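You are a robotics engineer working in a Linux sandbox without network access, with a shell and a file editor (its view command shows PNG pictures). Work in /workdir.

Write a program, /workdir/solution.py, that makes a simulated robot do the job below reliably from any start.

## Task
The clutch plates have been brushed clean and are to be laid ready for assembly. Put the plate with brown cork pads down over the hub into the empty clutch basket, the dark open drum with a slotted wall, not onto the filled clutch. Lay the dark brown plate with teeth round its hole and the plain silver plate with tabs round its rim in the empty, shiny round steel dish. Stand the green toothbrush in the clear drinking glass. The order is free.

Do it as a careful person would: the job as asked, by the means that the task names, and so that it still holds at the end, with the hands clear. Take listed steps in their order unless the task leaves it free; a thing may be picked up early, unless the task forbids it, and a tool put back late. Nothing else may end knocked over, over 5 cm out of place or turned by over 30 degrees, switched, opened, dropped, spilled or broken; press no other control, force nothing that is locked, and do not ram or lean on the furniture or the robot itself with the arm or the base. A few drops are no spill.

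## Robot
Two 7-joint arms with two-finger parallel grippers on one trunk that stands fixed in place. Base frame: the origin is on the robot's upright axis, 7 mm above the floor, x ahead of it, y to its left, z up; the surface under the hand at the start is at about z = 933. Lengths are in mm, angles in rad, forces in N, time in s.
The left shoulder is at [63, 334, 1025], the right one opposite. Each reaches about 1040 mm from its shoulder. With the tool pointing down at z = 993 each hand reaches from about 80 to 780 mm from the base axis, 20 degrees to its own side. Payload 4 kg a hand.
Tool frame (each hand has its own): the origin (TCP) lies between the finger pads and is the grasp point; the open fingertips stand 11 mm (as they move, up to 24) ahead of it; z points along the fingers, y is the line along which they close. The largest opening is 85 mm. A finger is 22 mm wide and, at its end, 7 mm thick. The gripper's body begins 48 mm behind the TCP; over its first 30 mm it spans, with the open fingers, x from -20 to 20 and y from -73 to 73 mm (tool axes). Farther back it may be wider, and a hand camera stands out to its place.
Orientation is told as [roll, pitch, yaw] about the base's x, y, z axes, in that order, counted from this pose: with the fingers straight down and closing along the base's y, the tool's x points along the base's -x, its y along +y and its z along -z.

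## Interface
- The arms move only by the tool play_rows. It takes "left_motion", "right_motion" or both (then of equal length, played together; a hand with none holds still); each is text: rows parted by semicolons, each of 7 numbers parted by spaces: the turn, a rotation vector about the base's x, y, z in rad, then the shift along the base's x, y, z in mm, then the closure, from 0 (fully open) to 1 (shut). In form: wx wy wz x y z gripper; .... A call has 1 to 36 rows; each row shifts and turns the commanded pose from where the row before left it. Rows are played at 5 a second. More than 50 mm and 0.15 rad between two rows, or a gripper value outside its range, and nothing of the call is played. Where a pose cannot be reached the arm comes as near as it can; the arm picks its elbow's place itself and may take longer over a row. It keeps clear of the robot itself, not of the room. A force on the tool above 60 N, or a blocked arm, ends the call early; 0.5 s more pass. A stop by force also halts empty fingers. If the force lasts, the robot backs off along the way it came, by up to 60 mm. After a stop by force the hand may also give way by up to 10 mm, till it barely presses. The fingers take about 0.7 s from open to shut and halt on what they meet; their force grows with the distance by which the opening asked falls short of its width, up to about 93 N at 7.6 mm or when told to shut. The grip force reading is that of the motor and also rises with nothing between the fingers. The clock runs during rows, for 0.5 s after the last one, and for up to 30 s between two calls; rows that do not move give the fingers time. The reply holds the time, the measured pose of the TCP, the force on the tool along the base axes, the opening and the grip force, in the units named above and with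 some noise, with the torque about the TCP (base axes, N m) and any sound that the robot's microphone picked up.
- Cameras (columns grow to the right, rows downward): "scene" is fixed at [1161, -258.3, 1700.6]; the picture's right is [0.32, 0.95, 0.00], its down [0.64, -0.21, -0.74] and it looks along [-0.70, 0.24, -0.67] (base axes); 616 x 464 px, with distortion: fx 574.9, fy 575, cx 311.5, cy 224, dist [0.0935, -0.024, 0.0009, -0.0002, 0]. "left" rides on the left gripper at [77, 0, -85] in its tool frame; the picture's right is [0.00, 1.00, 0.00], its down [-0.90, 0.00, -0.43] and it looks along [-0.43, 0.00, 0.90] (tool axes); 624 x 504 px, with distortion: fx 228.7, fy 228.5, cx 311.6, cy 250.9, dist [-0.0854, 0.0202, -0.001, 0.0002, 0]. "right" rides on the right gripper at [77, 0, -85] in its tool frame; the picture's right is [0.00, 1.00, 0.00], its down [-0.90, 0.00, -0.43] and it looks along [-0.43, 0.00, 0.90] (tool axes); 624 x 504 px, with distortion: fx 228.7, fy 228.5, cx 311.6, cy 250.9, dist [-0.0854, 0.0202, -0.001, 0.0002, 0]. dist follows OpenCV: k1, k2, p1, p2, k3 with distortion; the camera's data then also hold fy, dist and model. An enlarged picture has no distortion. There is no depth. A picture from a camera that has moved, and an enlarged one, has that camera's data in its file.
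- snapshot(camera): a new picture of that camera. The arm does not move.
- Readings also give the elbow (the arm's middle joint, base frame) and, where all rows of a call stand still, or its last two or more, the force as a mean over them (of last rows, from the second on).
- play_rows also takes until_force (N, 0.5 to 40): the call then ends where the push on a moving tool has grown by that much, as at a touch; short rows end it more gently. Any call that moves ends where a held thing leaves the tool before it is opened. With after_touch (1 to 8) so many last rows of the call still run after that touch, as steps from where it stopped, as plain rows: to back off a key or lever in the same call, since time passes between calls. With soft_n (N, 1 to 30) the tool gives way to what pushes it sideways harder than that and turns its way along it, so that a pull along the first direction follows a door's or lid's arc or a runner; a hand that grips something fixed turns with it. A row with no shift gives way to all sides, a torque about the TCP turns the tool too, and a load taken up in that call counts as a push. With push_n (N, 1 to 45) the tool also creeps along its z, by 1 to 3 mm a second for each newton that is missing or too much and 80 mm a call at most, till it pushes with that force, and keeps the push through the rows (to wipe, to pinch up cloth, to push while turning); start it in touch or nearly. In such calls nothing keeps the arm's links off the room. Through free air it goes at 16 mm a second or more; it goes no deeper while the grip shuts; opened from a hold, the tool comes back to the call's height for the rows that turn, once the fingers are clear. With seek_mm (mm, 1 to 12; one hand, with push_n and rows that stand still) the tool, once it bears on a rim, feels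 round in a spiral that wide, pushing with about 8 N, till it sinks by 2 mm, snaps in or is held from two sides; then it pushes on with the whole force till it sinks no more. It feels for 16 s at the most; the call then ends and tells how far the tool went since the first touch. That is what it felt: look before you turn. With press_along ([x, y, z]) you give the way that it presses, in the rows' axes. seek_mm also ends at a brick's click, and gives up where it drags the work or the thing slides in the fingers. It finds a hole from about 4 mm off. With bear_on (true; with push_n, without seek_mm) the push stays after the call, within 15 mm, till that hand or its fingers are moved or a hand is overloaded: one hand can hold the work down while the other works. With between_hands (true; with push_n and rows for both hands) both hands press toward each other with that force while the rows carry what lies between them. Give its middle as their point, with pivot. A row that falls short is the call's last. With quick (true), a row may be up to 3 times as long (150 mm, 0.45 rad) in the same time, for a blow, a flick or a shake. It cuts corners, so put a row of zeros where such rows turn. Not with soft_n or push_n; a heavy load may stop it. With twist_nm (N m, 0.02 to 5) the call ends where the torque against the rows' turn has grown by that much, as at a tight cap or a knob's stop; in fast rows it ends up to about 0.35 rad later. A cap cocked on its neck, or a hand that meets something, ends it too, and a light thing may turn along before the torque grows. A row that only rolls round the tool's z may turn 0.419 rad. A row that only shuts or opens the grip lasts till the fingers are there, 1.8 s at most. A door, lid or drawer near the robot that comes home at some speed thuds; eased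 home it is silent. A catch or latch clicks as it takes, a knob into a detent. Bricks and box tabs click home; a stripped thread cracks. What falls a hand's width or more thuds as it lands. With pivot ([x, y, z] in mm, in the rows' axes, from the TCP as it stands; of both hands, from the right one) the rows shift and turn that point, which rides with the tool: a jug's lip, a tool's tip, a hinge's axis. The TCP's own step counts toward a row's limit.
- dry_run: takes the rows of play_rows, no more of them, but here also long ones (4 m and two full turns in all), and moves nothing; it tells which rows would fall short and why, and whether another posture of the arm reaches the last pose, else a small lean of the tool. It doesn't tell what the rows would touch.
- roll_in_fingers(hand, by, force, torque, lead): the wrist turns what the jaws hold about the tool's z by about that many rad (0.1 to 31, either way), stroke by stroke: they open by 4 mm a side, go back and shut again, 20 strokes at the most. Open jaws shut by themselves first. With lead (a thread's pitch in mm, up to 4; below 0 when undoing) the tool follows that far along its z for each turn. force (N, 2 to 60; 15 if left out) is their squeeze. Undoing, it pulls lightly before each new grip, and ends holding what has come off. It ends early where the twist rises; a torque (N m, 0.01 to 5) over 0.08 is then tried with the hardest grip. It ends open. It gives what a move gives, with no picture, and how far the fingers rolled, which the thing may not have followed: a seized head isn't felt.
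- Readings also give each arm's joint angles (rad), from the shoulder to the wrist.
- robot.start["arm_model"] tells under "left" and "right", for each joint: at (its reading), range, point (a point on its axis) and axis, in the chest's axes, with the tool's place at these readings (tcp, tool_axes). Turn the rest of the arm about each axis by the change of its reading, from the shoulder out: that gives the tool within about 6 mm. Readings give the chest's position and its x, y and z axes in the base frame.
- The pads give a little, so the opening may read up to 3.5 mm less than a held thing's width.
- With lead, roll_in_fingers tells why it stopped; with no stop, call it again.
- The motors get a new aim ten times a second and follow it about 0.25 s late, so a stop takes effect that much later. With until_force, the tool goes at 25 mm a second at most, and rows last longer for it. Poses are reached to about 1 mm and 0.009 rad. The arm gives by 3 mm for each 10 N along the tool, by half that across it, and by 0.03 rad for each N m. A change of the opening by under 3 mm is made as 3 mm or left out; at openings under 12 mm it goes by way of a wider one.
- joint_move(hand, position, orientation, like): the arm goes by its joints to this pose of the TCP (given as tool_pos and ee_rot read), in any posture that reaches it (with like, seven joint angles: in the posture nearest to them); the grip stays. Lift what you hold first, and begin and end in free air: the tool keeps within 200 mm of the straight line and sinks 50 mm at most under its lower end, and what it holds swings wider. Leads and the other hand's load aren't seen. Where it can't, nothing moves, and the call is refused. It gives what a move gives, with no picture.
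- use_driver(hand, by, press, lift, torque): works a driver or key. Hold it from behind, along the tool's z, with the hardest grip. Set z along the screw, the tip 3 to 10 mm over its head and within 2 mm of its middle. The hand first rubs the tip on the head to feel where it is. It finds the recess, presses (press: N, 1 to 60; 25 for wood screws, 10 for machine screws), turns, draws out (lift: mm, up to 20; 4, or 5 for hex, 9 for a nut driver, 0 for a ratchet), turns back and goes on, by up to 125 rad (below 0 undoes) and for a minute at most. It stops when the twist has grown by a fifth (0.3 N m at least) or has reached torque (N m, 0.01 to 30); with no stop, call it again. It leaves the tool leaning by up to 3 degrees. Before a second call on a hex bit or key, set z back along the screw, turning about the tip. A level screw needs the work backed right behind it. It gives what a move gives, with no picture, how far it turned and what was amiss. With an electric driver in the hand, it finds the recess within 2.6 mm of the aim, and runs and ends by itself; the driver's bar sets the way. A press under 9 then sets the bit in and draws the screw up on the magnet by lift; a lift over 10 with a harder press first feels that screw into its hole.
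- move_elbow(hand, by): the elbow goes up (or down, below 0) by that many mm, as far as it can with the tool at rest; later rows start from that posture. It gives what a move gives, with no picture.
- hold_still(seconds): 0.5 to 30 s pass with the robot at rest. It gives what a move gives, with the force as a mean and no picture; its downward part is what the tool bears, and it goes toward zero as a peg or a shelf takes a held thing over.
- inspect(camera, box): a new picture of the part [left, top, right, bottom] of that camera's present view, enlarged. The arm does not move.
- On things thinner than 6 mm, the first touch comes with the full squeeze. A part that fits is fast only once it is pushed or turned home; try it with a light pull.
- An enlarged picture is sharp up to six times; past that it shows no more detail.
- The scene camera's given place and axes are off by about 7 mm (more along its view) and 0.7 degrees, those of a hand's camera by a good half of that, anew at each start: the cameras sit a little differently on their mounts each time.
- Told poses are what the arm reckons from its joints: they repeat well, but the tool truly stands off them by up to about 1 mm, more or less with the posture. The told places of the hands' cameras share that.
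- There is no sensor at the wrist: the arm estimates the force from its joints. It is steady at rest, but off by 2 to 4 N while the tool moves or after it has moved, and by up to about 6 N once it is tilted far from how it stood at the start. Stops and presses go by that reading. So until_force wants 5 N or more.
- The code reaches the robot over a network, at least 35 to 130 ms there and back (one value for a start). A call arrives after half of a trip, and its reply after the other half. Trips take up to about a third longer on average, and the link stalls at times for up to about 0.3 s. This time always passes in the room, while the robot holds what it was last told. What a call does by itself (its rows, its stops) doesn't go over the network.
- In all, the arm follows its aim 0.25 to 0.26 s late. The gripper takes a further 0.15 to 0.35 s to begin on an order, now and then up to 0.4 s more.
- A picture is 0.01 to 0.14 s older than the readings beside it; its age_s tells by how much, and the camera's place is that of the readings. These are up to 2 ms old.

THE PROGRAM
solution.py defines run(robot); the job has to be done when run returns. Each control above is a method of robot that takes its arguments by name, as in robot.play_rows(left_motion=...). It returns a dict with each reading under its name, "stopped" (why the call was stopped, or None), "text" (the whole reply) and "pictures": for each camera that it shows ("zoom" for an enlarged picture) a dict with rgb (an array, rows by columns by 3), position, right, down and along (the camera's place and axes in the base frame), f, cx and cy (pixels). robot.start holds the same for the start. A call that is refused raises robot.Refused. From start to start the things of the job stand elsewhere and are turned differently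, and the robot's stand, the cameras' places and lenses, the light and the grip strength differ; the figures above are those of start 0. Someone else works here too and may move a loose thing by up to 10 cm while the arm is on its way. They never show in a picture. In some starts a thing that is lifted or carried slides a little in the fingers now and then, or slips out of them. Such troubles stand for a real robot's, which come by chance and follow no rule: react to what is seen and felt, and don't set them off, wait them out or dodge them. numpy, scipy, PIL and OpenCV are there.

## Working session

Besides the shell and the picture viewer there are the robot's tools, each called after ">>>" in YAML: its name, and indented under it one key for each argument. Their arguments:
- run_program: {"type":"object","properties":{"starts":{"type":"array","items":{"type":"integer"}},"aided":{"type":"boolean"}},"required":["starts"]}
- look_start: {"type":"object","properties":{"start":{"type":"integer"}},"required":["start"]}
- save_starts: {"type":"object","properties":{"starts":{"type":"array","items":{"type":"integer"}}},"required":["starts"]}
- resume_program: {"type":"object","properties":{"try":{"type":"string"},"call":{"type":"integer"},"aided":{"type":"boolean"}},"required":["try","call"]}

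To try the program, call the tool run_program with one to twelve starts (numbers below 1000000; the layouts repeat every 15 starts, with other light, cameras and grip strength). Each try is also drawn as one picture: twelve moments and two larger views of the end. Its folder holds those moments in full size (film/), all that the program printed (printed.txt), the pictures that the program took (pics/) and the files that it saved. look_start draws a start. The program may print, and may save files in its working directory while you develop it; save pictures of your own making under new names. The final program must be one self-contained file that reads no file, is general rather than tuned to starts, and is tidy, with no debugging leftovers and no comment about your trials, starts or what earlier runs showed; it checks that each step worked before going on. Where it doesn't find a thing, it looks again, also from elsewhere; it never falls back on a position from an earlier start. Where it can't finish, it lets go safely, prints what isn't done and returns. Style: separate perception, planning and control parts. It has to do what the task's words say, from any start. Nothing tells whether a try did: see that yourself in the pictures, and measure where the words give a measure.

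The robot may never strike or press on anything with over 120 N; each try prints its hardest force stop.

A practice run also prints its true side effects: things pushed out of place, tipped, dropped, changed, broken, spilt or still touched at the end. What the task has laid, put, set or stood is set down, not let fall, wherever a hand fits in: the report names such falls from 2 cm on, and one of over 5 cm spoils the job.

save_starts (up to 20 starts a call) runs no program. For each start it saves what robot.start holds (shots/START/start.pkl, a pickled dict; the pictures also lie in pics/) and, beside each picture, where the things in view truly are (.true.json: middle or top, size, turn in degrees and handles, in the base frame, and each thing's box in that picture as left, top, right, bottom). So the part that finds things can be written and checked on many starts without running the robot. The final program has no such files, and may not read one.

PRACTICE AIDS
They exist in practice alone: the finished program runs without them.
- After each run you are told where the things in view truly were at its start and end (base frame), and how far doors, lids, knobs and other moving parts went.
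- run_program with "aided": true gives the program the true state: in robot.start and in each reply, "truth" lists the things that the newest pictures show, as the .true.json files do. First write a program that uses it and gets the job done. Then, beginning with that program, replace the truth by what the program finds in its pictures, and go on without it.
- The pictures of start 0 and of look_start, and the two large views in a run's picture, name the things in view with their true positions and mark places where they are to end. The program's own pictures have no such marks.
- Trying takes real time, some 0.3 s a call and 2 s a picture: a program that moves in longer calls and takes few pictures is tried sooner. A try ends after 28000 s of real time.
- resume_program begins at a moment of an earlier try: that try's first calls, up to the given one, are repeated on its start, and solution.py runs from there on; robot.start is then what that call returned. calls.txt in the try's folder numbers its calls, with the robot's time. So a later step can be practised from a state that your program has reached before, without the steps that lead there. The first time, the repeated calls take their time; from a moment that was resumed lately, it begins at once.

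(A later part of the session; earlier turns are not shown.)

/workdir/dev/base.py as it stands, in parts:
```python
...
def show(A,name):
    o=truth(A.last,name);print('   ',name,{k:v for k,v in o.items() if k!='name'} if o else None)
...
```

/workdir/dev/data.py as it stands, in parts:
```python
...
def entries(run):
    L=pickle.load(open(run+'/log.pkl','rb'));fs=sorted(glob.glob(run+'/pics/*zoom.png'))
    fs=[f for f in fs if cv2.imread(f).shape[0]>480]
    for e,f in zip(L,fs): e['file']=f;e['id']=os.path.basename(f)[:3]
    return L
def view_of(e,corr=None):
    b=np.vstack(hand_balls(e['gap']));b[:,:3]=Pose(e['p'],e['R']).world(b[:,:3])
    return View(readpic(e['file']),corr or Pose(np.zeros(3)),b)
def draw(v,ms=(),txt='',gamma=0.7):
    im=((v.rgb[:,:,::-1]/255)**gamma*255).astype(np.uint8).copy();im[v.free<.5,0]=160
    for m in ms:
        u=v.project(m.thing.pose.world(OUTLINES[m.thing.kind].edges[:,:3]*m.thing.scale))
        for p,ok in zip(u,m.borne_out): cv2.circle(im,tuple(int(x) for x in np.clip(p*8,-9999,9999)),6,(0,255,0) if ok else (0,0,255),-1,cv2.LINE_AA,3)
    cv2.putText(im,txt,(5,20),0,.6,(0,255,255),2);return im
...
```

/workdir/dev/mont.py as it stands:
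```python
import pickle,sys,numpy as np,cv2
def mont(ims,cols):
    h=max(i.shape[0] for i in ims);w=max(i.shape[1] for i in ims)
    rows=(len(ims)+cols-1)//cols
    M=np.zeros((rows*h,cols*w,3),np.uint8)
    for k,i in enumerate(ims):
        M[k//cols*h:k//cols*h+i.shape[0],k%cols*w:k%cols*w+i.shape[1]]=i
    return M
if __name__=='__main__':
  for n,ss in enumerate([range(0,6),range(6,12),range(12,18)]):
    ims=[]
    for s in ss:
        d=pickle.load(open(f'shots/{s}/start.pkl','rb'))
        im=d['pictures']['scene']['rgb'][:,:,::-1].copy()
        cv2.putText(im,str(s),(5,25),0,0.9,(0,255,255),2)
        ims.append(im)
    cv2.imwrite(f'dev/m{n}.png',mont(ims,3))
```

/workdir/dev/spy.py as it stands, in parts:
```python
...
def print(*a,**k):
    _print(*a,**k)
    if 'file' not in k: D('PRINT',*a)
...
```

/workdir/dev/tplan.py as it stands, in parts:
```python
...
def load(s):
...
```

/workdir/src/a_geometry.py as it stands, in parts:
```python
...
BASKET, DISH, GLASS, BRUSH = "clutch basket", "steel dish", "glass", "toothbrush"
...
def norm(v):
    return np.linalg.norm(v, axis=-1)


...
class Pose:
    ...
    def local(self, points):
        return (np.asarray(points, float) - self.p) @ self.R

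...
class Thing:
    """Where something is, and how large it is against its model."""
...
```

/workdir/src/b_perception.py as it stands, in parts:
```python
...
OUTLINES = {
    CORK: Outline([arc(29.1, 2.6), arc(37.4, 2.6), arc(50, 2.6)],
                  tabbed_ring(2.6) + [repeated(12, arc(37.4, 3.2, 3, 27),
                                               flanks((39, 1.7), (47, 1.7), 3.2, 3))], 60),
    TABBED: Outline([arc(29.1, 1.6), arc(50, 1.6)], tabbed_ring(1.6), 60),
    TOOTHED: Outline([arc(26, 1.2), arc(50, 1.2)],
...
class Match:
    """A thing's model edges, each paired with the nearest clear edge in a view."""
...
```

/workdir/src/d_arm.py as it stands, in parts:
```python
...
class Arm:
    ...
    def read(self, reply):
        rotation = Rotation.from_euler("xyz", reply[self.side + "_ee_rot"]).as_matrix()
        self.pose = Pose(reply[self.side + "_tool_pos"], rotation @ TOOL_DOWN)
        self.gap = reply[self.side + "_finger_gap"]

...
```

```bash
cd /workdir && for s in 1 2 4 7 12; do echo "=== $s"; grep -v "recognise \[scan\] NONE\|recognise \[sight\] sup" runs/011_start$s/debug.txt | grep -v "follow_goal.*sup\|recognise \[pick\] sup" | sed 's/; the commanded pose.*//' | cut -c1-150 | awk '!/PRINT/ || !seen[$4 $5 $6 $7 $8 $9 $10]++' | head -50; done
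```

```text
=== 1
 11.6 #4   recognise [scan] sup 1.00 vis 1.00 toothbrush [359.6 142.3 938. ] y-115.9 t0.0 s1.000 ERR [ 2.6 -4.7 -4. ] y-0.9 T0
 11.6 #5   recognise [scan] sup 0.99 vis 1.00 tabbed plate [515.3 262.5 999.5] y-29.3 t0.0 s1.000 ERR [-1.7 -6.5  7.5] y-0.3 T0
 21.9 #8   recognise [scan] sup 1.00 vis 1.00 steel dish [740.9  59.4 949. ] y0.0 t0.0 s1.000 ERR [-0.1 -2.6  7. ] y0.0 T0
 21.9 #9   recognise [scan] sup 0.98 vis 1.00 cork plate [711.6 327.2 924.2] y-12.2 t0.0 s1.000 ERR [  7.6  -1.8 -17.8] y-0.2 T0
 21.9 #10   recognise [scan] sup 0.93 vis 1.00 clutch basket [577.8  83.4 916.1] y-29.4 t0.0 s1.000 ERR [ -2.2 -15.6 -25.9] y-0.4 T0
 21.9 #11   recognise [scan] sup 0.77 vis 1.00 glass [596.7 134.3 961.6] y0.0 t0.0 s1.000 ERR [143.7 591.3  19.6] y-0.0 T0
 36.8 #14   recognise [scan] sup 0.98 vis 0.93 toothed plate [ 514.6 -107.1  985.6] y0.7 t0.0 s1.000 ERR [ 0.6 -4.1 -1.4] y-0.3 T0
 54.4 #24 level clutch basket [580.9  98.2 942.8] y-29.1 t0.0 s0.935 ERR [ 0.9 -0.8  0.8] y-0.1 T0 [(array([-3.7, -0.1, -0.5]), array([-4. , -0.7, -1.
 61.1 #29  block [543.1 286.4 942.8] 2 [67.2 76.  52.2] [([546.0, 278.0, 967.0], -89.0)]
 74.4 #36  touch left pitch 55 tabbed plate [517.5 267.9 992.9] y-28.8 t0.0 s1.008 ERR [ 0.5 -1.1  0.9] y0.2 T0
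 78.1 #39   follow [check_load] sup 0.98 vis 0.53 tabbed plate [ 518.2  268.5 1003. ] y-28.8 t0.5 s1.008 ERR [ 1.2 -0.5 -0. ] y0.2 T0
 78.1 #39 picked gap 21.6 force 43.3
 81.8 #41   follow [check_load] sup 0.85 vis 0.54 tabbed plate [ 723.5   84.3 1031.9] y9.5 t1.2 s1.008 ERR [1.5 0.3 1.9] y-0.5 T1
 85.6 #43   follow [check_load] sup 0.94 vis 0.56 tabbed plate [741.2  61.3 989.7] y10.5 t1.1 s1.008 ERR [1.2 0.3 1.7] y0.5 T0
 87.3 #44 let go [('tabb', [743, 58, 957], 0), ('toot', [514, -103, 988], 0), ('cork', [704, 329, 944], 0), ('toot', [357, 147, 950], 0)]
 91.7 #48   recognise [in_place] sup 1.00 vis 1.00 tabbed plate [743.6  57.4 958.3] y12.5 t0.6 s1.008 ERR [ 0.6 -0.6  2.3] y-0.5 T0
 96.5 #53  block [ 515.  -103.6  942.8] 0 [81.  46.  43.8] [([514.0, -103.0, 965.0], 1.0)]
108.2 #60  touch left pitch 55 toothed plate [ 515.6 -103.1  987.9] y1.1 t0.0 s0.992 ERR [ 1.6 -0.1  0.9] y0.1 T0
111.4 #63   follow [check_load] sup 0.85 vis 0.52 toothed plate [ 516.2 -103.1  997.3] y15.7 t0.4 s0.992 ERR [ 1.2 -0.1  0.3] y-0.3 T0
111.4 #63 picked gap 25.5 force 43.2
115.5 #65   follow [check_load] sup 0.97 vis 0.52 toothed plate [ 725.    86.5 1018.4] y20.3 t0.7 s0.992 ERR [ 1.  -0.5  1.4] y0.3 T1
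119.3 #67   follow [check_load] sup 0.87 vis 0.52 toothed plate [742.5  61.4 976.3] y20.3 t0.6 s0.992 ERR [1.5 0.4 1.3] y0.3 T1
121.1 #68 let go [('tabb', [743, 58, 957], 0), ('toot', [744, 68, 967], 10), ('cork', [704, 329, 944], 0), ('toot', [357, 147, 950], 0)]
125.7 #72   recognise [in_place] sup 0.94 vis 1.00 toothed plate [744.9  72.3 959.1] y-3.0 t1.1 s0.992 ERR [0.9 0.3 1.1] y-0.0 T0
131.0 #76 PRINT cork plate: there is no room to grip the cork plate
174.9 #103  touch left pitch 25 toothbrush [356.3 144.7 942.3] y-115.8 t0.0 s1.006 ERR [-0.7 -2.3  0.3] y-0.8 T0
177.5 #106 picked gap 13.2 force 28.3
181.9 #108   follow_goal [check_load] NONE glass [584.5 106.1 942.8] y0.0 t0.0 s1.000 ERR [131.5 563.1   0.8] y-0.0 T0
190.3 #112   recognise [sight] NONE glass [584.5 106.1 942.8] y0.0 t0.0 s1.000 ERR [131.5 563.1   0.8] y-0.0 T0
199.8 #120   recognise [scan] sup 0.81 vis 1.00 glass [595.7 139.2 963.9] y0.0 t0.0 s1.000 ERR [142.7 596.2  21.9] y-0.0 T0
206.8 #122   recognise [sight] NONE glass [593.  132.  942.8] y0.0 t0.0 s1.059 ERR [140.  589.    0.8] y-0.0 T0
206.8 #122 PRINT toothbrush: the glass was not found
215.1 #125 let go [('tabb', [743, 58, 957], 0), ('toot', [744, 72, 959], 0), ('cork', [704, 329, 944], 0), ('toot', [358, 146, 950], 0)]
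236.9 #137  touch left pitch 25 toothbrush [357.4 144.7 942.2] y-116.0 t0.0 s1.013 ERR [-0.6 -1.3  0.2] y-1.0 T0
239.5 #140 picked gap 13.2 force 30.5
243.9 #142   follow_goal [check_load] NONE glass [583.7 107.8 942.8] y0.0 t0.0 s1.000 ERR [130.7 564.8   0.8] y-0.0 T0
252.3 #146   recognise [sight] NONE glass [583.7 107.8 942.8] y0.0 t0.0 s1.000 ERR [130.7 564.8   0.8] y-0.0 T0
254.3 #149   recognise [scan] sup 0.67 vis 1.00 glass [667.2 284.1 938.2] y0.0 t0.0 s1.000 ERR [214.2 741.1  -3.8] y-0.0 T0
254.3 #149   recognise [scan] sup 0.96 vis 1.00 cork plate [715.4 337.4 924.8] y-12.1 t0.0 s1.000 ERR [ 11.4   8.4 -17.2] y-0.1 T0
262.0 #154   recognise [scan] sup 0.81 vis 1.00 glass [596.6 138.6 963.2] y0.0 t0.0 s1.000 ERR [143.6 595.6  21.2] y-0.0 T0
269.1 #156   recognise [sight] NONE glass [593.9 131.7 942.8] y0.0 t0.0 s1.057 ERR [140.9 588.7   0.8] y-0.0 T0
277.4 #159 let go [('tabb', [743, 58, 957], 0), ('toot', [744, 72, 959], 0), ('cork', [704, 329, 944], 0), ('toot', [358, 145, 950], 0)]
299.4 #171  touch left pitch 25 toothbrush [357.6 143.7 942.3] y-116.0 t0.0 s1.019 ERR [-0.4 -1.3  0.3] y-1.0 T0
302.0 #174 picked gap 13.2 force 28.2
306.4 #176   follow_goal [check_load] NONE glass [583.8 107.  942.8] y0.0 t0.0 s1.001 ERR [130.8 564.    0.8] y-0.0 T0
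314.8 #180   recognise [sight] NONE glass [583.8 107.  942.8] y0.0 t0.0 s1.001 ERR [130.8 564.    0.8] y-0.0 T0
316.8 #183   recognise [scan] sup 0.64 vis 1.00 glass [667.6 283.9 937.8] y0.0 t0.0 s1.001 ERR [214.6 740.9  -4.2] y-0.0 T0
316.8 #183   recognise [scan] sup 0.96 vis 1.00 cork plate [715.7 337.5 924.9] y-12.1 t0.0 s1.000 ERR [ 11.7   8.5 -17.1] y-0.1 T0
324.5 #188   recognise [scan] sup 0.81 vis 1.00 glass [595.7 138.5 963. ] y0.0 t0.0 s1.001 ERR [142.7 595.5  21. ] y-0.0 T0
331.9 #190   recognise [sight] NONE glass [593.1 131.7 942.8] y0.0 t0.0 s1.057 ERR [140.1 588.7   0.8] y-0.0 T0
=== 2
 11.7 #4   recognise [scan] sup 0.73 vis 1.00 toothbrush [582.2 148.6 938. ] y-92.4 t0.0 s1.000 ERR [  0.2 -14.4  -4. ] y-1.4 T0
 21.0 #7   recognise [scan] sup 1.00 vis 1.00 cork plate [816.7 203.3 946.8] y21.7 t0.0 s1.000 ERR [-4.3 -1.7  4.8] y-0.3 T0
 21.0 #8   recognise [scan] sup 1.00 vis 1.00 tabbed plate [648.  212.  999.8] y28.6 t0.0 s1.000 ERR [-3.  -2.   7.8] y0.6 T0
 21.0 #9   recognise [scan] sup 0.65 vis 1.00 glass [771.9 216.5 950.8] y0.0 t0.0 s1.000 ERR [294.9 575.5   8.8] y0.0 T0
 21.0 #9   recognise [scan] sup 1.00 vis 1.00 cork plate [816.7 203.2 946.8] y21.7 t0.0 s1.000 ERR [-4.3 -1.8  4.8] y-0.3 T0
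 31.0 #12   recognise [scan] sup 1.00 vis 1.00 steel dish [857.8  -3.4 948.5] y0.0 t0.0 s1.000 ERR [-7.2 -0.4  6.5] y-0.0 T0
 31.0 #13   recognise [scan] sup 0.94 vis 1.00 clutch basket [703.   40.3 940.8] y28.6 t0.0 s1.000 ERR [-4.  -1.7 -1.2] y0.6 T0
 31.0 #14   recognise [scan] sup 0.91 vis 1.00 toothed plate [ 627.1 -158.1  989.1] y-1.4 t0.0 s1.000 ERR [-3.9 -1.1  2.1] y0.6 T0
 44.0 #19   recognise [scan] sup 0.98 vis 1.00 glass [ 468.3 -353.5  952.5] y0.0 t0.0 s1.000 ERR [-8.7  5.5 10.5] y0.0 T0
 62.0 #29 level clutch basket [706.3  41.7 942.7] y28.5 t0.0 s0.988 ERR [-0.7 -0.3  0.7] y0.5 T0 [(array([-3.5, -2.6,  2.1]), array([ 0.3, -0.5,  1.1]
 68.3 #34  block [677.8 232.6 942.7] 88 [74.8 67.2 52.5] [([681.0, 222.0, 967.0], -92.0)]
 81.5 #41  touch left pitch 55 tabbed plate [651.2 214.5 992.1] y28.5 t0.0 s1.015 ERR [0.2 0.5 0.1] y0.5 T0
 85.2 #44   follow [check_load] sup 0.99 vis 0.56 tabbed plate [ 651.4  214.2 1002.1] y28.6 t0.7 s1.015 ERR [0.4 0.2 0.1] y0.6 T0
 85.2 #44 picked gap 21.1 force 48.1
 88.0 #45   ! play_rows stopped in row 9 (left hand): the held thing left the tool
 88.0 #45 PRINT tabbed plate: stopped in row 9 (left hand): the held thing left the tool
 89.6 #46 let go [('tabb', [838, 111, 965], 24), ('toot', [631, -157, 988], 0), ('cork', [820, 209, 944], 0), ('toot', [582, 163, 950], 0)]
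 95.4 #51   recognise [sight] NONE tabbed plate [ 818.8   45.7 1028.8] y-31.1 t2.5 s1.015 ERR [-19.2 -65.3  64.8] y9.9 T24
125.1 #70   recognise [scan] sup 0.72 vis 1.00 tabbed plate [1130.3  -39.7  966.5] y-19.2 t0.0 s1.015 ERR [ 292.3 -150.7    2.5] y21.8 T24
125.1 #70 PRINT tabbed plate: the tabbed plate was not found
131.1 #75   recognise [scan] sup 0.68 vis 1.00 tabbed plate [1130.7  -40.1  966.5] y-19.5 t0.0 s1.015 ERR [ 292.7 -151.1    2.5] y21.5 T24
137.7 #80   recognise [scan] sup 0.77 vis 1.00 tabbed plate [1132.4  -40.9  964.2] y-19.5 t0.0 s1.015 ERR [ 294.4 -151.9    0.2] y21.5 T24
144.1 #85   recognise [scan] sup 0.80 vis 1.00 tabbed plate [1132.4  -40.8  964.3] y-19.4 t0.0 s1.015 ERR [ 294.4 -151.8    0.3] y21.6 T24
151.4 #90  block [ 630.8 -156.3  942.7] 0 [81.  46.  43.9] [([631.0, -157.0, 965.0], -2.0)]
162.0 #95  touch left pitch 55 toothed plate [ 631.4 -156.6  986.8] y-1.4 t0.0 s0.999 ERR [ 0.4  0.4 -0.2] y0.6 T0
165.2 #98   follow [check_load] sup 0.85 vis 0.54 toothed plate [ 631.6 -157.1  996. ] y-1.9 t1.0 s0.999 ERR [ 0.6 -0.1 -1. ] y0.1 T0
165.2 #98 picked gap 25.1 force 80.3
168.3 #99   ! play_rows stopped in row 9 (left hand): the held thing left the tool
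168.3 #99 PRINT toothed plate: stopped in row 9 (left hand): the held thing left the tool
169.9 #100 let go [('tabb', [838, 111, 965], 24), ('toot', [745, -59, 950], 8), ('cork', [820, 209, 944], 0), ('toot', [582, 163, 950], 0)]
176.4 #105   recognise [sight] NONE toothed plate [ 785.1  -30.7 1006.7] y13.9 t1.8 s0.999 ERR [40.1 28.3 57.7] y3.9 T8
229.2 #134 PRINT toothed plate: the toothed plate was not found
235.3 #138   recognise [sight] NONE toothed plate [ 785.1  -30.7 1006.7] y13.9 t1.8 s0.999 ERR [40.1 28.3 57.7] y3.9 T8
293.7 #169   recognise [sight] NONE toothed plate [ 785.1  -30.7 1006.7] y13.9 t1.8 s0.999 ERR [40.1 28.3 57.7] y3.9 T8
352.5 #203   recognise [sight] NONE toothed plate [ 785.1  -30.7 1006.7] y13.9 t1.8 s0.999 ERR [40.1 28.3 57.7] y3.9 T8
429.4 #247  touch left pitch 36 cork plate [820.2 209.1 941.8] y21.5 t0.0 s1.008 ERR [ 0.2  0.1 -0.2] y0.5 T0
432.7 #250   follow [check_load] sup 0.98 vis 0.60 cork plate [820.  209.  951.3] y21.4 t0.4 s1.008 ERR [ 0.   0.  -0.7] y0.4 T0
432.7 #250 picked gap 21.1 force 52.2
436.1 #252   follow [check_load] sup 1.00 vis 0.62 cork plate [ 708.2   40.1 1004.1] y24.0 t1.2 s1.008 ERR [0.2 0.1 1.1] y0.0 T1
438.3 #254   follow [check_load] sup 0.98 vis 0.62 cork plate [705.5  41.  988.3] y28.6 t0.6 s1.008 ERR [-0.5  0.   0.3] y0.6 T1
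441.1 #258   follow [check_load] sup 0.97 vis 0.62 cork plate [707.2  41.  988.8] y28.6 t0.2 s1.008 ERR [ 0.2 -0.  -0.2] y0.6 T0
443.8 #262   follow [check_load] sup 0.98 vis 0.62 cork plate [706.6  41.7 989.2] y28.5 t0.1 s1.008 ERR [-0.4 -0.3 -0.8] y0.5 T0
445.5 #263 let go [('tabb', [833, 118, 943], 0), ('toot', [745, -59, 950], 8), ('cork', [707, 42, 947], 0), ('toot', [582, 163, 950], 0)]
451.1 #267   recognise [in_place] sup 0.90 vis 1.00 cork plate [707.   41.9 944.7] y29.2 t0.3 s1.008 ERR [-0.  -0.1 -0.3] y0.2 T0
465.7 #274 PRINT toothbrush: the toothbrush has moved
512.2 #298  touch left pitch 25 toothbrush [583.8 165.  942.4] y-94.1 t0.0 s1.003 ERR [1.8 2.  0.4] y-3.1 T0
514.9 #300 PRINT toothbrush: the toothbrush is not in the fingers
516.5 #301 let go [('tabb', [833, 118, 943], 0), ('toot', [745, -59, 950], 8), ('cork', [707, 42, 947], 0), ('toot', [588, 163, 950], 0)]
527.5 #306 PRINT toothbrush: there is no room to grip the toothbrush
541.9 #315   recognise [scan] sup 0.77 vis 1.00 tabbed plate [1132.3  -40.8  964.3] y-19.4 t0.0 s1.015 ERR [ 299.3 -158.8   22.3] y26.6 T0
=== 4
 11.7 #4   recognise [scan] sup 0.99 vis 1.00 toothbrush [340.1  69.2 938. ] y105.1 t0.0 s1.000 ERR [-1.9 -0.8  3. ] y0.1 T0
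 11.7 #5   recognise [scan] sup 1.00 vis 1.00 tabbed plate [500.  335.3 993. ] y-27.0 t0.0 s1.000 ERR [-5.  -2.7  8. ] y0.0 T0
 11.7 #6   recognise [scan] sup 0.91 vis 0.99 clutch basket [585.6 163.1 914.5] y-27.0 t0.0 s1.000 ERR [ 11.6  -6.9 -21.5] y0.0 T0
 11.7 #7   recognise [scan] sup 0.77 vis 0.96 glass [513.9 192.4 960.6] y0.0 t0.0 s1.000 ERR [ -2.1 402.4  25.6] y-0.0 T0
 27.1 #10   recognise [scan] sup 1.00 vis 1.00 steel dish [732.8 138.9 942.1] y0.0 t0.0 s1.000 ERR [-3.2 -0.1  7.1] y0.0 T0
 27.1 #11   recognise [scan] sup 0.99 vis 1.00 cork plate [691.2 410.6 922.1] y21.3 t0.0 s1.000 ERR [  0.2   4.6 -12.9] y0.3 T0
 35.4 #14   recognise [scan] sup 0.99 vis 0.80 toothed plate [512.1 -33.9 980.8] y3.1 t0.0 s1.000 ERR [-2.9 -0.9  0.8] y0.1 T0
 53.6 #24 level clutch basket [574.  170.1 935.4] y-26.9 t0.0 s0.948 ERR [ 0.   0.1 -0.6] y0.1 T0 [(array([-3. , -1.4,  0.9]), array([1.1, 3. , 0.3]))
 60.1 #29  block [529.6 357.1 935.4] 4 [67.2 76.  54.3] [([534.0, 348.0, 960.0], -87.0)]
 74.2 #36  touch left pitch 55 tabbed plate [504.8 338.2 985.3] y-26.9 t0.0 s1.023 ERR [-0.2  0.2  0.3] y0.1 T0
 78.0 #39   follow [check_load] sup 0.96 vis 0.55 tabbed plate [506.4 338.  994.9] y-27.0 t0.8 s1.023 ERR [-0.6  0.  -0.1] y0.0 T0
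 78.0 #39 picked gap 21.3 force 76.1
 81.5 #41   follow [check_load] sup 0.88 vis 0.55 tabbed plate [ 717.4  161.7 1026.4] y9.8 t0.7 s1.023 ERR [ 0.4 -0.3  0.4] y-0.2 T1
 85.3 #43   follow [check_load] sup 0.93 vis 0.56 tabbed plate [735.8 139.4 984.3] y10.1 t1.1 s1.023 ERR [-0.2  0.4  1.3] y0.1 T1
 87.1 #44 let go [('tabb', [737, 140, 950], 0), ('toot', [515, -33, 981], 0), ('cork', [691, 406, 937], 0), ('toot', [342, 70, 943], 0)]
 91.8 #48   recognise [in_place] sup 1.00 vis 1.00 tabbed plate [736.6 139.8 948.7] y9.5 t0.1 s1.023 ERR [-0.4 -0.2 -0.3] y-0.5 T0
 96.6 #53  block [515.2 -33.6 935.4] 4 [81.  46.  45.6] [([515.0, -33.0, 958.0], 3.0)]
109.6 #60  touch left pitch 55 toothed plate [515.6 -33.4 980.4] y3.0 t0.0 s1.004 ERR [ 0.6 -0.4  0.4] y0.0 T0
111.5 #61   ! play_rows stopped in row 1 (left hand): the held thing left the tool
111.5 #61 PRINT toothed plate: stopped in row 1 (left hand): the held thing left the tool
120.9 #67  block [514.5 -33.5 935.4] 4 [81.  46.  45.4] [([515.0, -33.0, 958.0], 3.0)]
133.8 #74  touch left pitch 55 toothed plate [520.1 -38.  980.2] y3.9 t0.0 s1.005 ERR [ 0.1 -0.   0.2] y-0.1 T0
135.2 #75   ! play_rows stopped in row 1 (left hand): the held thing left the tool
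144.2 #81  block [514.8 -33.5 935.4] 4 [79.8 47.2 45.7] [([515.0, -33.0, 958.0], 3.0)]
157.5 #88  touch left pitch 55 toothed plate [519.7 -42.2 980.1] y3.6 t0.0 s1.008 ERR [ 0.7 -0.2  0.1] y-0.4 T0
159.4 #89   ! play_rows stopped in row 2 (left hand): the held thing left the tool
159.4 #89 PRINT toothed plate: stopped in row 2 (left hand): the held thing left the tool
168.4 #95  block [515.9 -33.  935.4] 4 [79.8 47.2 45.7] [([515.0, -33.0, 958.0], 3.0)]
181.2 #102  touch left pitch 55 toothed plate [518.5 -46.9 980. ] y3.4 t0.0 s1.006 ERR [ 0.5 -0.9  0. ] y-0.6 T0
183.3 #103   ! play_rows stopped in row 3 (left hand): the held thing left the tool
183.3 #103 PRINT toothed plate: stopped in row 3 (left hand): the held thing left the tool
192.8 #109  block [514.3 -33.3 935.4] 4 [81.  46.  45.4] [([515.0, -33.0, 958.0], 3.0)]
205.5 #116  touch left pitch 55 toothed plate [520.9 -50.4 980.2] y6.0 t0.0 s1.005 ERR [-0.1 -0.4  0.2] y0.0 T0
207.3 #117   ! play_rows stopped in row 1 (left hand): the held thing left the tool
226.4 #128  touch left pitch 35 cork plate [690.4 405.8 935. ] y21.2 t0.0 s0.966 ERR [-0.6 -0.2  0. ] y0.2 T0
229.6 #131   follow [check_load] sup 0.99 vis 0.60 cork plate [690.5 405.7 944.2] y21.3 t0.4 s0.966 ERR [-0.5 -0.3 -0.8] y0.3 T0
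229.6 #131 picked gap 20.3 force 63.5
229.6 #131 PRINT cork plate: the clutch basket is out of reach
232.6 #133 let go [('tabb', [737, 140, 950], 0), ('toot', [520, -54, 981], 0), ('cork', [692, 406, 937], 0), ('toot', [342, 70, 943], 0)]
240.1 #138 PRINT cork plate: there is no room to grip the cork plate
261.1 #152   recognise [sight] NONE glass [524.9 187.9 935.4] y0.0 t0.0 s1.064 ERR [  8.9 397.9   0.4] y-0.0 T0
263.0 #155   recognise [scan] sup 0.80 vis 1.00 glass [552.2 177.6 937.4] y0.0 t0.0 s1.064 ERR [ 36.2 387.6   2.4] y-0.0 T0
280.3 #162 PRINT toothbrush: the toothbrush has moved
305.0 #174  touch left pitch 25 toothbrush [397.3 140.6 935.2] y105.0 t0.0 s1.002 ERR [-0.7  0.6  0.2] y-0.0 T0
308.2 #177 picked gap 13.1 force 80.5
314.3 #179   follow_goal [check_load] NONE glass [572.5 170.8 935.4] y0.0 t0.0 s1.009 ERR [ 56.5 380.8   0.4] y-0.0 T0
322.7 #183   recognise [sight] NONE glass [572.5 170.8 935.4] y0.0 t0.0 s1.009 ERR [ 56.5 380.8   0.4] y-0.0 T0
324.8 #186   recognise [scan] sup 0.63 vis 1.00 glass [653.1 356.9 928.4] y0.0 t0.0 s1.009 ERR [137.1 566.9  -6.6] y-0.0 T0
324.8 #186   recognise [scan] sup 0.97 vis 1.00 cork plate [699.3 414.2 919.7] y21.4 t0.0 s1.000 ERR [  7.3   8.2 -16.3] y0.4 T0
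324.8 #187   recognise [scan] sup 0.65 vis 1.00 glass [519.1  -2.3 961.1] y0.0 t0.0 s1.009 ERR [  3.1 207.7  26.1] y-0.0 T0
=== 7
 10.8 #4   recognise [scan] sup 1.00 vis 1.00 tabbed plate [535.1 253.6 997.1] y27.6 t0.0 s1.000 ERR [ 1.1  3.6 10.1] y0.6 T0
 10.8 #5   recognise [scan] sup 1.00 vis 1.00 toothbrush [424.7 118.4 938. ] y89.6 t0.0 s1.000 ERR [6.7 0.4 1. ] y0.6 T0
 20.9 #8   recognise [scan] sup 0.99 vis 1.00 cork plate [833.4 183.4 919.9] y-18.9 t0.0 s1.000 ERR [ 15.4   0.4 -17.1] y0.1 T0
 20.9 #9   recognise [scan] sup 0.92 vis 1.00 clutch basket [587.8  63.6 911.8] y27.7 t0.0 s1.000 ERR [  2.8 -12.4 -25.2] y0.7 T0
 20.9 #10   recognise [scan] sup 0.79 vis 1.00 glass [603.6 120.5 958.8] y0.0 t0.0 s1.000 ERR [241.6 458.5  21.8] y-0.0 T0
 34.5 #13   recognise [scan] sup 1.00 vis 1.00 steel dish [744.1  29.6 947.6] y0.0 t0.0 s1.000 ERR [ 1.1  1.6 10.6] y0.0 T0
 34.5 #14   recognise [scan] sup 0.99 vis 0.96 toothed plate [ 509.9 -121.4  985.5] y-2.2 t0.0 s1.000 ERR [ 4.9 -0.4  3.5] y0.8 T0
 59.5 #24 level clutch basket [585.3  76.  936.6] y27.4 t0.0 s0.932 ERR [ 0.3  0.  -0.4] y0.4 T0 [(array([-0. ,  2.7,  5.3]), array([-0.8,  3.6,  3.7]
 66.1 #29  block [560.5 268.1 936.6] 88 [77.2 67.2 53.3] [([565.0, 257.0, 962.0], -93.0)]
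 79.3 #36  touch left pitch 55 tabbed plate [533.8 250.  986.4] y27.4 t0.0 s1.016 ERR [-0.2 -0.  -0.6] y0.4 T0
 83.0 #39   follow [check_load] sup 0.98 vis 0.53 tabbed plate [532.5 249.7 996.3] y27.2 t0.5 s1.016 ERR [-0.5  0.7 -0.7] y0.2 T0
 83.0 #39 picked gap 21.1 force 30.4
 87.9 #41   follow [check_load] sup 0.92 vis 0.55 tabbed plate [ 712.5   27.  1026.7] y120.3 t1.4 s1.016 ERR [-0.5 -1.  -0.3] y1.3 T1
 89.4 #42   ! play_rows stopped in row 5 (left hand): the held thing left the tool
 89.4 #42 PRINT tabbed plate: stopped in row 5 (left hand): the held thing left the tool
 91.2 #43 let go [('tabb', [746, 25, 952], 0), ('toot', [505, -121, 983], 0), ('cork', [818, 183, 938], 0), ('toot', [418, 118, 944], 0)]
 95.9 #47   recognise [in_place] sup 0.99 vis 1.00 tabbed plate [746.   24.9 950.6] y-15.3 t0.3 s1.016 ERR [ 0.  -0.1 -0.4] y0.7 T0
100.6 #52  block [ 507.6 -120.5  936.6] 88 [46.  81.  44.4] [([505.0, -121.0, 959.0], -3.0)]
110.8 #57  touch left pitch 55 toothed plate [ 505.  -120.6  981.2] y-2.6 t0.0 s1.000 ERR [ 0.   0.4 -0.8] y0.4 T0
114.2 #60   follow [check_load] sup 0.86 vis 0.53 toothed plate [ 505.1 -121.   990.4] y-18.0 t1.1 s1.000 ERR [ 0.1 -0.  -0.6] y-0.0 T0
114.2 #60 picked gap 25.2 force 51.2
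118.2 #62   follow [check_load] sup 0.93 vis 0.53 toothed plate [ 732.4   56.6 1004.5] y-19.9 t3.2 s1.000 ERR [ 0.4 -0.4 -0.5] y0.1 T4
122.1 #64   follow [check_load] sup 0.71 vis 0.52 toothed plate [743.1  29.6 964.5] y-4.3 t4.5 s1.000 ERR [-0.9 -0.4  0.5] y0.7 T4
124.4 #65 let go [('tabb', [746, 25, 952], 0), ('toot', [744, 30, 953], 0), ('cork', [818, 183, 938], 0), ('toot', [418, 118, 944], 0)]
129.2 #69   recognise [in_place] sup 0.95 vis 1.00 toothed plate [743.8  30.1 950.8] y-4.9 t0.6 s1.000 ERR [-0.2  0.1 -1.2] y0.1 T0
135.3 #73 PRINT cork plate: there is no room to grip the cork plate
181.3 #100  touch left pitch 25 toothbrush [418.2 118.8 936.6] y89.2 t0.0 s0.999 ERR [ 0.2  0.8 -0.4] y0.2 T0
184.5 #103 picked gap 13.3 force 17.0
190.3 #105   follow_goal [check_load] NONE glass [588.2  87.7 936.6] y0.0 t0.0 s0.993 ERR [226.2 425.7  -0.4] y-0.0 T0
195.5 #107   follow_goal [check_load] NONE glass [588.2  87.7 936.6] y0.0 t0.0 s0.993 ERR [226.2 425.7  -0.4] y-0.0 T0
200.7 #110   recognise [sight] NONE glass [588.2  87.7 936.6] y0.0 t0.0 s0.993 ERR [226.2 425.7  -0.4] y-0.0 T0
202.8 #113   recognise [scan] sup 0.68 vis 1.00 glass [759.2 170.4 923.9] y0.0 t0.0 s0.993 ERR [397.2 508.4 -13.1] y-0.0 T0
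202.8 #113   recognise [scan] sup 0.95 vis 1.00 cork plate [833.9 189.1 914.9] y-19.1 t0.0 s1.000 ERR [ 15.9   6.1 -22.1] y-0.1 T0
210.3 #118   recognise [scan] sup 0.78 vis 1.00 glass [601.7 111.3 957.8] y0.0 t0.0 s0.993 ERR [239.7 449.3  20.8] y-0.0 T0
217.4 #120   recognise [sight] NONE glass [599.5 102.5 936.6] y0.0 t0.0 s1.053 ERR [237.5 440.5  -0.4] y-0.0 T0
217.4 #120 PRINT toothbrush: the glass was not found
226.5 #123 let go [('tabb', [746, 25, 952], 0), ('toot', [744, 30, 953], 0), ('cork', [818, 183, 938], 0), ('toot', [418, 114, 944], 0)]
233.1 #126   recognise [sight] NONE glass [599.5 102.5 936.6] y0.0 t0.0 s1.053 ERR [237.5 440.5  -0.4] y-0.0 T0
234.9 #129   recognise [scan] sup 0.82 vis 1.00 glass [579.1  76.8 936.3] y0.0 t0.0 s1.053 ERR [217.1 414.8  -0.7] y-0.0 T0
256.7 #140  touch left pitch 25 toothbrush [417.6 114.1 936.2] y89.7 t0.0 s1.003 ERR [-0.4  0.1 -0.8] y-0.3 T0
260.0 #143 picked gap 13.3 force 30.2
265.8 #145   follow_goal [check_load] NONE glass [584.7  67.7 936.6] y0.0 t0.0 s0.994 ERR [222.7 405.7  -0.4] y-0.0 T0
274.3 #149   recognise [sight] NONE glass [584.7  67.7 936.6] y0.0 t0.0 s0.994 ERR [222.7 405.7  -0.4] y-0.0 T0
283.9 #157   recognise [scan] sup 0.76 vis 1.00 glass [601.5 111.4 957.6] y0.0 t0.0 s0.994 ERR [239.5 449.4  20.6] y-0.0 T0
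291.2 #159   recognise [sight] NONE glass [599.3 102.7 936.6] y0.0 t0.0 s1.053 ERR [237.3 440.7  -0.4] y-0.0 T0
300.2 #162 let go [('tabb', [746, 25, 952], 0), ('toot', [744, 30, 953], 0), ('cork', [818, 183, 938], 0), ('toot', [419, 113, 944], 0)]
322.9 #174  touch left pitch 25 toothbrush [418.8 113.3 936.4] y89.8 t0.0 s1.005 ERR [-0.2  0.3 -0.6] y-0.2 T0
326.3 #177 picked gap 13.3 force 30.8
332.2 #179   follow_goal [check_load] NONE glass [585.   78.1 936.6] y0.0 t0.0 s0.988 ERR [223.  416.1  -0.4] y-0.0 T0
337.1 #181   follow_goal [check_load] NONE glass [585.   78.1 936.6] y0.0 t0.0 s0.988 ERR [223.  416.1  -0.4] y-0.0 T0
=== 12
 11.6 #4   recognise [scan] sup 1.00 vis 1.00 tabbed plate [492.1 324.9 993.7] y-27.8 t0.0 s1.000 ERR [ 2.1 -1.1  5.7] y0.2 T0
 11.6 #5   recognise [scan] sup 0.78 vis 0.98 glass [501.8 185.9 968.1] y0.0 t0.0 s1.000 ERR [ 63.8 443.9  30.1] y-0.0 T0
 11.6 #6   recognise [scan] sup 0.93 vis 1.00 clutch basket [569.1 153.4 924.9] y-27.8 t0.0 s1.000 ERR [ 13.1  -3.6 -13.1] y0.2 T0
 11.6 #7   recognise [scan] sup 0.75 vis 0.97 toothbrush [378.7 -79.5 938. ] y-84.8 t0.0 s1.000 ERR [8.7 5.5 0. ] y3.2 T0
 26.8 #10   recognise [scan] sup 1.00 vis 1.00 steel dish [722.1 125.1 943. ] y0.0 t0.0 s1.000 ERR [5.1 2.1 5. ] y-0.0 T0
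 26.8 #11   recognise [scan] sup 0.99 vis 1.00 cork plate [757.9 338.2 930.9] y3.7 t0.0 s1.000 ERR [ 7.9  2.2 -7.1] y-0.3 T0
 38.2 #16   recognise [scan] sup 0.88 vis 1.00 toothed plate [497.7 -48.9 983.1] y2.1 t0.0 s1.000 ERR [ 4.7 -3.9  0.1] y0.1 T0
 56.4 #26 level clutch basket [555.4 157.3 939.3] y-27.6 t0.0 s0.962 ERR [-0.6  0.3  1.3] y0.4 T0 [(array([-0.2,  5. ,  0.4]), array([-2. ,  1.6, -0.8
 62.6 #31  block [513.4 345.7 939.3] 2 [68.5 77.2 52.1] [([519.0, 336.0, 963.0], -88.0)]
 76.0 #38  touch left pitch 55 tabbed plate [488.8 326.1 987.7] y-27.7 t0.0 s1.019 ERR [-1.2  0.1 -0.3] y0.3 T0
 79.4 #41   follow [check_load] sup 0.92 vis 0.53 tabbed plate [489.1 326.2 996.6] y-27.7 t0.9 s1.019 ERR [-0.9  0.2 -0.4] y0.3 T0
 79.4 #41 picked gap 21.1 force 32.7
 83.1 #43   follow [check_load] sup 0.86 vis 0.54 tabbed plate [ 697.5  146.9 1030.7] y10.0 t0.9 s1.019 ERR [-0.5 -0.1  0.7] y0.0 T1
 86.8 #45   follow [check_load] sup 0.94 vis 0.55 tabbed plate [716.  123.8 988.4] y10.2 t0.3 s1.019 ERR [-0.  -0.2  0.4] y0.2 T0
 88.5 #46 let go [('tabb', [717, 125, 953], 0), ('toot', [493, -45, 984], 0), ('cork', [750, 336, 940], 0), ('toot', [370, -85, 945], 0)]
 93.0 #50   recognise [in_place] sup 1.00 vis 1.00 tabbed plate [716.4 125.2 951.3] y9.5 t0.1 s1.019 ERR [-0.6  0.2 -0.7] y0.5 T0
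 97.6 #55  block [492.7 -44.9 939.3] 2 [81.  46.  43.2] [([493.0, -45.0, 960.0], 2.0)]
109.9 #62  touch left pitch 55 toothed plate [492.9 -44.7 982.7] y2.2 t0.0 s0.998 ERR [-0.1  0.3 -0.3] y0.2 T0
111.5 #63   ! play_rows stopped in row 3 (left hand): the held thing left the tool
111.5 #63 PRINT toothed plate: stopped in row 3 (left hand): the held thing left the tool
120.8 #69  block [492.6 -44.7 939.3] 2 [81.  47.2 43.5] [([493.0, -45.0, 960.0], 2.0)]
133.3 #76  touch left pitch 55 toothed plate [492.7 -48.2 982.6] y-0.3 t0.0 s0.999 ERR [-0.3  0.8 -0.4] y-0.3 T0
135.9 #77   ! play_rows stopped in row 3 (left hand): the held thing left the tool
144.8 #83  block [492.3 -45.  939.3] 2 [81.  46.  43.1] [([493.0, -45.0, 960.0], 2.0)]
157.1 #90  touch left pitch 55 toothed plate [497.3 -54.8 982.4] y1.0 t0.0 s1.002 ERR [-0.7  0.2 -0.6] y-0.0 T0
158.9 #91   ! play_rows stopped in row 2 (left hand): the held thing left the tool
158.9 #91 PRINT toothed plate: stopped in row 2 (left hand): the held thing left the tool
168.0 #97  block [492.6 -46.  939.3] 2 [81.  46.  43.2] [([493.0, -45.0, 960.0], 2.0)]
180.5 #104  touch left pitch 55 toothed plate [497.4 -59.2 982.7] y-1.2 t0.0 s1.004 ERR [-0.6 -0.2 -0.3] y0.8 T0
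183.8 #107   follow [check_load] sup 0.85 vis 0.52 toothed plate [497.4 -60.  992.2] y-1.3 t0.6 s1.004 ERR [-0.6 -0.  -0.8] y-0.3 T0
183.8 #107 picked gap 24.8 force 32.5
188.4 #109   follow [check_load] sup 0.94 vis 0.51 toothed plate [ 696.6  146.9 1014.8] y11.2 t1.1 s1.004 ERR [-0.4 -0.1 -0.2] y0.2 T1
192.1 #111   follow [check_load] sup 0.88 vis 0.51 toothed plate [715.9 123.5 974.2] y10.9 t0.9 s1.004 ERR [-1.1 -0.5  0.2] y0.9 T0
193.8 #112 let go [('tabb', [717, 125, 953], 0), ('toot', [717, 124, 954], 0), ('cork', [750, 336, 940], 0), ('toot', [370, -85, 945], 0)]
198.7 #116   recognise [in_place] sup 0.88 vis 1.00 toothed plate [716.6 123.8 951.4] y-4.9 t0.4 s1.004 ERR [-0.4 -0.2 -2.6] y0.1 T0
204.2 #120 PRINT cork plate: there is no room to grip the cork plate
249.0 #151  touch left pitch 17 toothbrush [369.5 -85.7 937.8] y-87.8 t0.0 s1.012 ERR [-0.5 -0.7 -0.2] y0.2 T0
251.5 #154 picked gap 13.9 force 25.9
255.8 #156   follow_goal [check_load] NONE glass [541.2 163.7 939.3] y0.0 t0.0 s1.039 ERR [103.2 421.7   1.3] y-0.0 T0
261.0 #158   follow_goal [check_load] NONE glass [541.2 163.7 939.3] y0.0 t0.0 s1.039 ERR [103.2 421.7   1.3] y-0.0 T0
270.3 #163   follow_goal [check_load] NONE glass [527.1 164.6 939.3] y0.0 t0.0 s1.039 ERR [ 89.1 422.6   1.3] y-0.0 T0
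284.2 #169   follow_goal [check_load] NONE glass [523.7 166.2 939.3] y0.0 t0.0 s1.038 ERR [ 85.7 424.2   1.3] y-0.0 T0
295.1 #173 PRINT toothbrush: the toothbrush could not be brought into the glass
303.1 #176 let go [('tabb', [717, 125, 953], 0), ('toot', [717, 124, 954], 0), ('cork', [750, 336, 940], 0), ('toot', [369, -84, 945], 0)]
323.5 #188  touch left pitch 17 toothbrush [369.3 -85.2 937.9] y-86.6 t0.0 s1.024 ERR [ 0.3 -1.2 -0.1] y-0.6 T0
326.1 #191 picked gap 13.9 force 21.2
330.2 #193   follow_goal [check_load] NONE glass [548.1 159.4 939.3] y0.0 t0.0 s1.024 ERR [110.1 417.4   1.3] y-0.0 T0
342.2 #199   follow_goal [check_load] NONE glass [528.2 168.2 939.3] y0.0 t0.0 s1.038 ERR [ 90.2 426.2   1.3] y-0.0 T0
355.9 #205   follow_goal [check_load] NONE glass [522.5 171.8 939.3] y0.0 t0.0 s1.038 ERR [ 84.5 429.8   1.3] y-0.0 T0
374.2 #212 let go [('tabb', [717, 125, 953], 0), ('toot', [717, 124, 954], 0), ('cork', [750, 336, 940], 0), ('toot', [368, -84, 945], 0)]
```

```bash
cd /workdir && cat > dev/inhand.py <<'E'
exec(open('/workdir/dev/data.py').read())
for run in sys.argv[1:]:
    L=pickle.load(open(run+'/log.pkl','rb'));print(run);last=None
    for e in L:
        if e['load'] and e['load'][0]==BRUSH:
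            o=e['T'][BRUSH];q=Pose(e['p'],e['R']).local(o['centre'])
            if last is None or norm(q-last)>1.5: print('  ',e['n'],q.round(0),o['tilt'],end=';')
            last=q
        elif last is not None: last=None;print()
E
python3 dev/inhand.py runs/011_start{1,4,5,7,12}; grep -h "left the tool" runs/011_start{4,7,5}/debug.txt | grep PRINT | cut -c1-70; sed -n 45p runs/011_start2/calls.txt | cut -c1-900
```

```text
runs/011_start1
   106 [ 4.  1. 21.] 0;
   140 [ 3.  0. 21.] 0;
   174 [ 2. -0. 21.] 0;   176 [ 1.  1. 21.] 60;
   208 [ 3.  0. 21.] 0;
   242 [ 2.  0. 21.] 0;
   296 [ 3. -0. 21.] 0;
   330 [ 2.  0. 21.] 0;
   364 [ 1.  1. 22.] 0;
   398 [ 3. -1. 21.] 0;
   432 [ 2.  0. 21.] 0;runs/011_start4
   177 [ 3. -0. 20.] 0;   185 [ 2. -0. 24.] 40;
   212 [ 5. -0. 20.] 0;   223 [ 5. -0. 22.] 40;
   246 [ 4.  0. 20.] 0;   262 [ 4. -0. 21.] 50;
   280 [ 4.  0. 20.] 0;
   399 [16.  2. 23.] 103;
   424 [-14.   2.  18.] 90;
   451 [ 5.  1. 20.] 0;
runs/011_start5
   192 [ 2.  0. 21.] 0;   194 [ 1. -0. 22.] 60;
runs/011_start7
   103 [ 3. -0. 20.] 0;   110 [ 2.  0. 22.] 50;
   143 [ 4.  0. 20.] 0;   151 [ 3.  0. 23.] 39;
   177 [ 5. -0. 19.] 0;   184 [ 4. -0. 21.] 50;
   211 [ 4. -0. 20.] 0;
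   251 [ 4.  1. 20.] 0;   262 [ 4.  0. 23.] 40;
   310 [ 4.  0. 20.] 0;   326 [ 4.  0. 21.] 50;
   349 [ 5.  0. 20.] 0;   362 [ 5. -0. 22.] 39;
   386 [ 4.  0. 20.] 0;
runs/011_start12
   154 [ 7.  0. 22.] 0;
   191 [ 4. -0. 22.] 0;
   227 [ 4.  0. 23.] 0;   241 [ 5. -0. 23.] 60;
   265 [ 6.  0. 22.] 0;
   302 [ 5.  1. 23.] 0;   304 [ 4. -0. 23.] 60;   308 [ 5.  1. 23.] 37;
   364 [ 4.  0. 22.] 0;
   402 [-2.  0. 18.] 0;   417 [-3. -0. 18.] 62;
   444 [ 8.  0. 22.] 0;
   481 [-0.  0. 17.] 0;
   519 [-1. -0. 18.] 0;111.5 #61 PRINT toothed plate: stopped in row 1 (left hand): the held 
135.2 #75 PRINT toothed plate: stopped in row 1 (left hand): the held 
159.4 #89 PRINT toothed plate: stopped in row 2 (left hand): the held 
183.3 #103 PRINT toothed plate: stopped in row 3 (left hand): the held
207.3 #117 PRINT toothed plate: stopped in row 1 (left hand): the held
524.4 #285 PRINT toothbrush: stopped in row 9 (left hand): the held th
550.2 #300 PRINT toothed plate: stopped in row 1 (left hand): the held
601.1 #330 PRINT toothed plate: stopped in row 3 (left hand): the held
626.8 #347 PRINT toothed plate: stopped in row 5 (left hand): the held
654.1 #364 PRINT toothed plate: stopped in row 1 (left hand): the held
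718.4 #400 PRINT toothbrush: stopped in row 6 (left hand): the held th
786.7 #435 PRINT toothbrush: stopped in row 7 (left hand): the held th
817.7 #452 PRINT toothbrush: stopped in row 18 (left hand): the held t
868.6 #485 PRINT Not done: the toothed plate is not in the steel dish 
 89.4 #42 PRINT tabbed plate: stopped in row 5 (left hand): the held t
720.4 #387 PRINT toothbrush: stopped in row 11 (left hand): the held t
114.0 #62 PRINT toothed plate: stopped in row 3 (left hand): the held 
169.4 #95 PRINT toothed plate: stopped in row 14 (left hand): the held
231.0 #134 PRINT cork plate: stopped in row 5 (right hand): the held t
259.4 #151 PRINT cork plate: stopped in row 17 (right hand): the held 
45 88.0 s play_rows
```

```bash
cd /workdir && cat > dev/show.py <<'E'
exec(open('/workdir/dev/data.py').read())
# usage: show.py cols run:n run:n ...
ims=[]
for a in sys.argv[2:]:
    run,ns=a.split(':');L=entries('runs/'+run)
    for n in ns.split(','):
        e=[e for e in L if e['n']==int(n)][0];v=view_of(e,Pose(*e['corr']))
        ms=[Match(v,Thing(c[1],Pose(*c[7]),c[4]),OUTLINES[c[1]].slack) for c in e['calls'] if c[7]]
        ims.append(draw(v,ms,run+' '+n+' '+e['label'][:20]))
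c=int(sys.argv[1]);ims=[cv2.resize(i,(500,403)) for i in ims]
while len(ims)%c: ims.append(ims[0]*0)
cv2.imwrite('dev/a.png',np.vstack([np.hstack(ims[i:i+c]) for i in range(0,len(ims),c)]))
E
python3 dev/show.py 3 011_start5:31,6 011_start2:85,51,105,274
```

```text
(no output)
```

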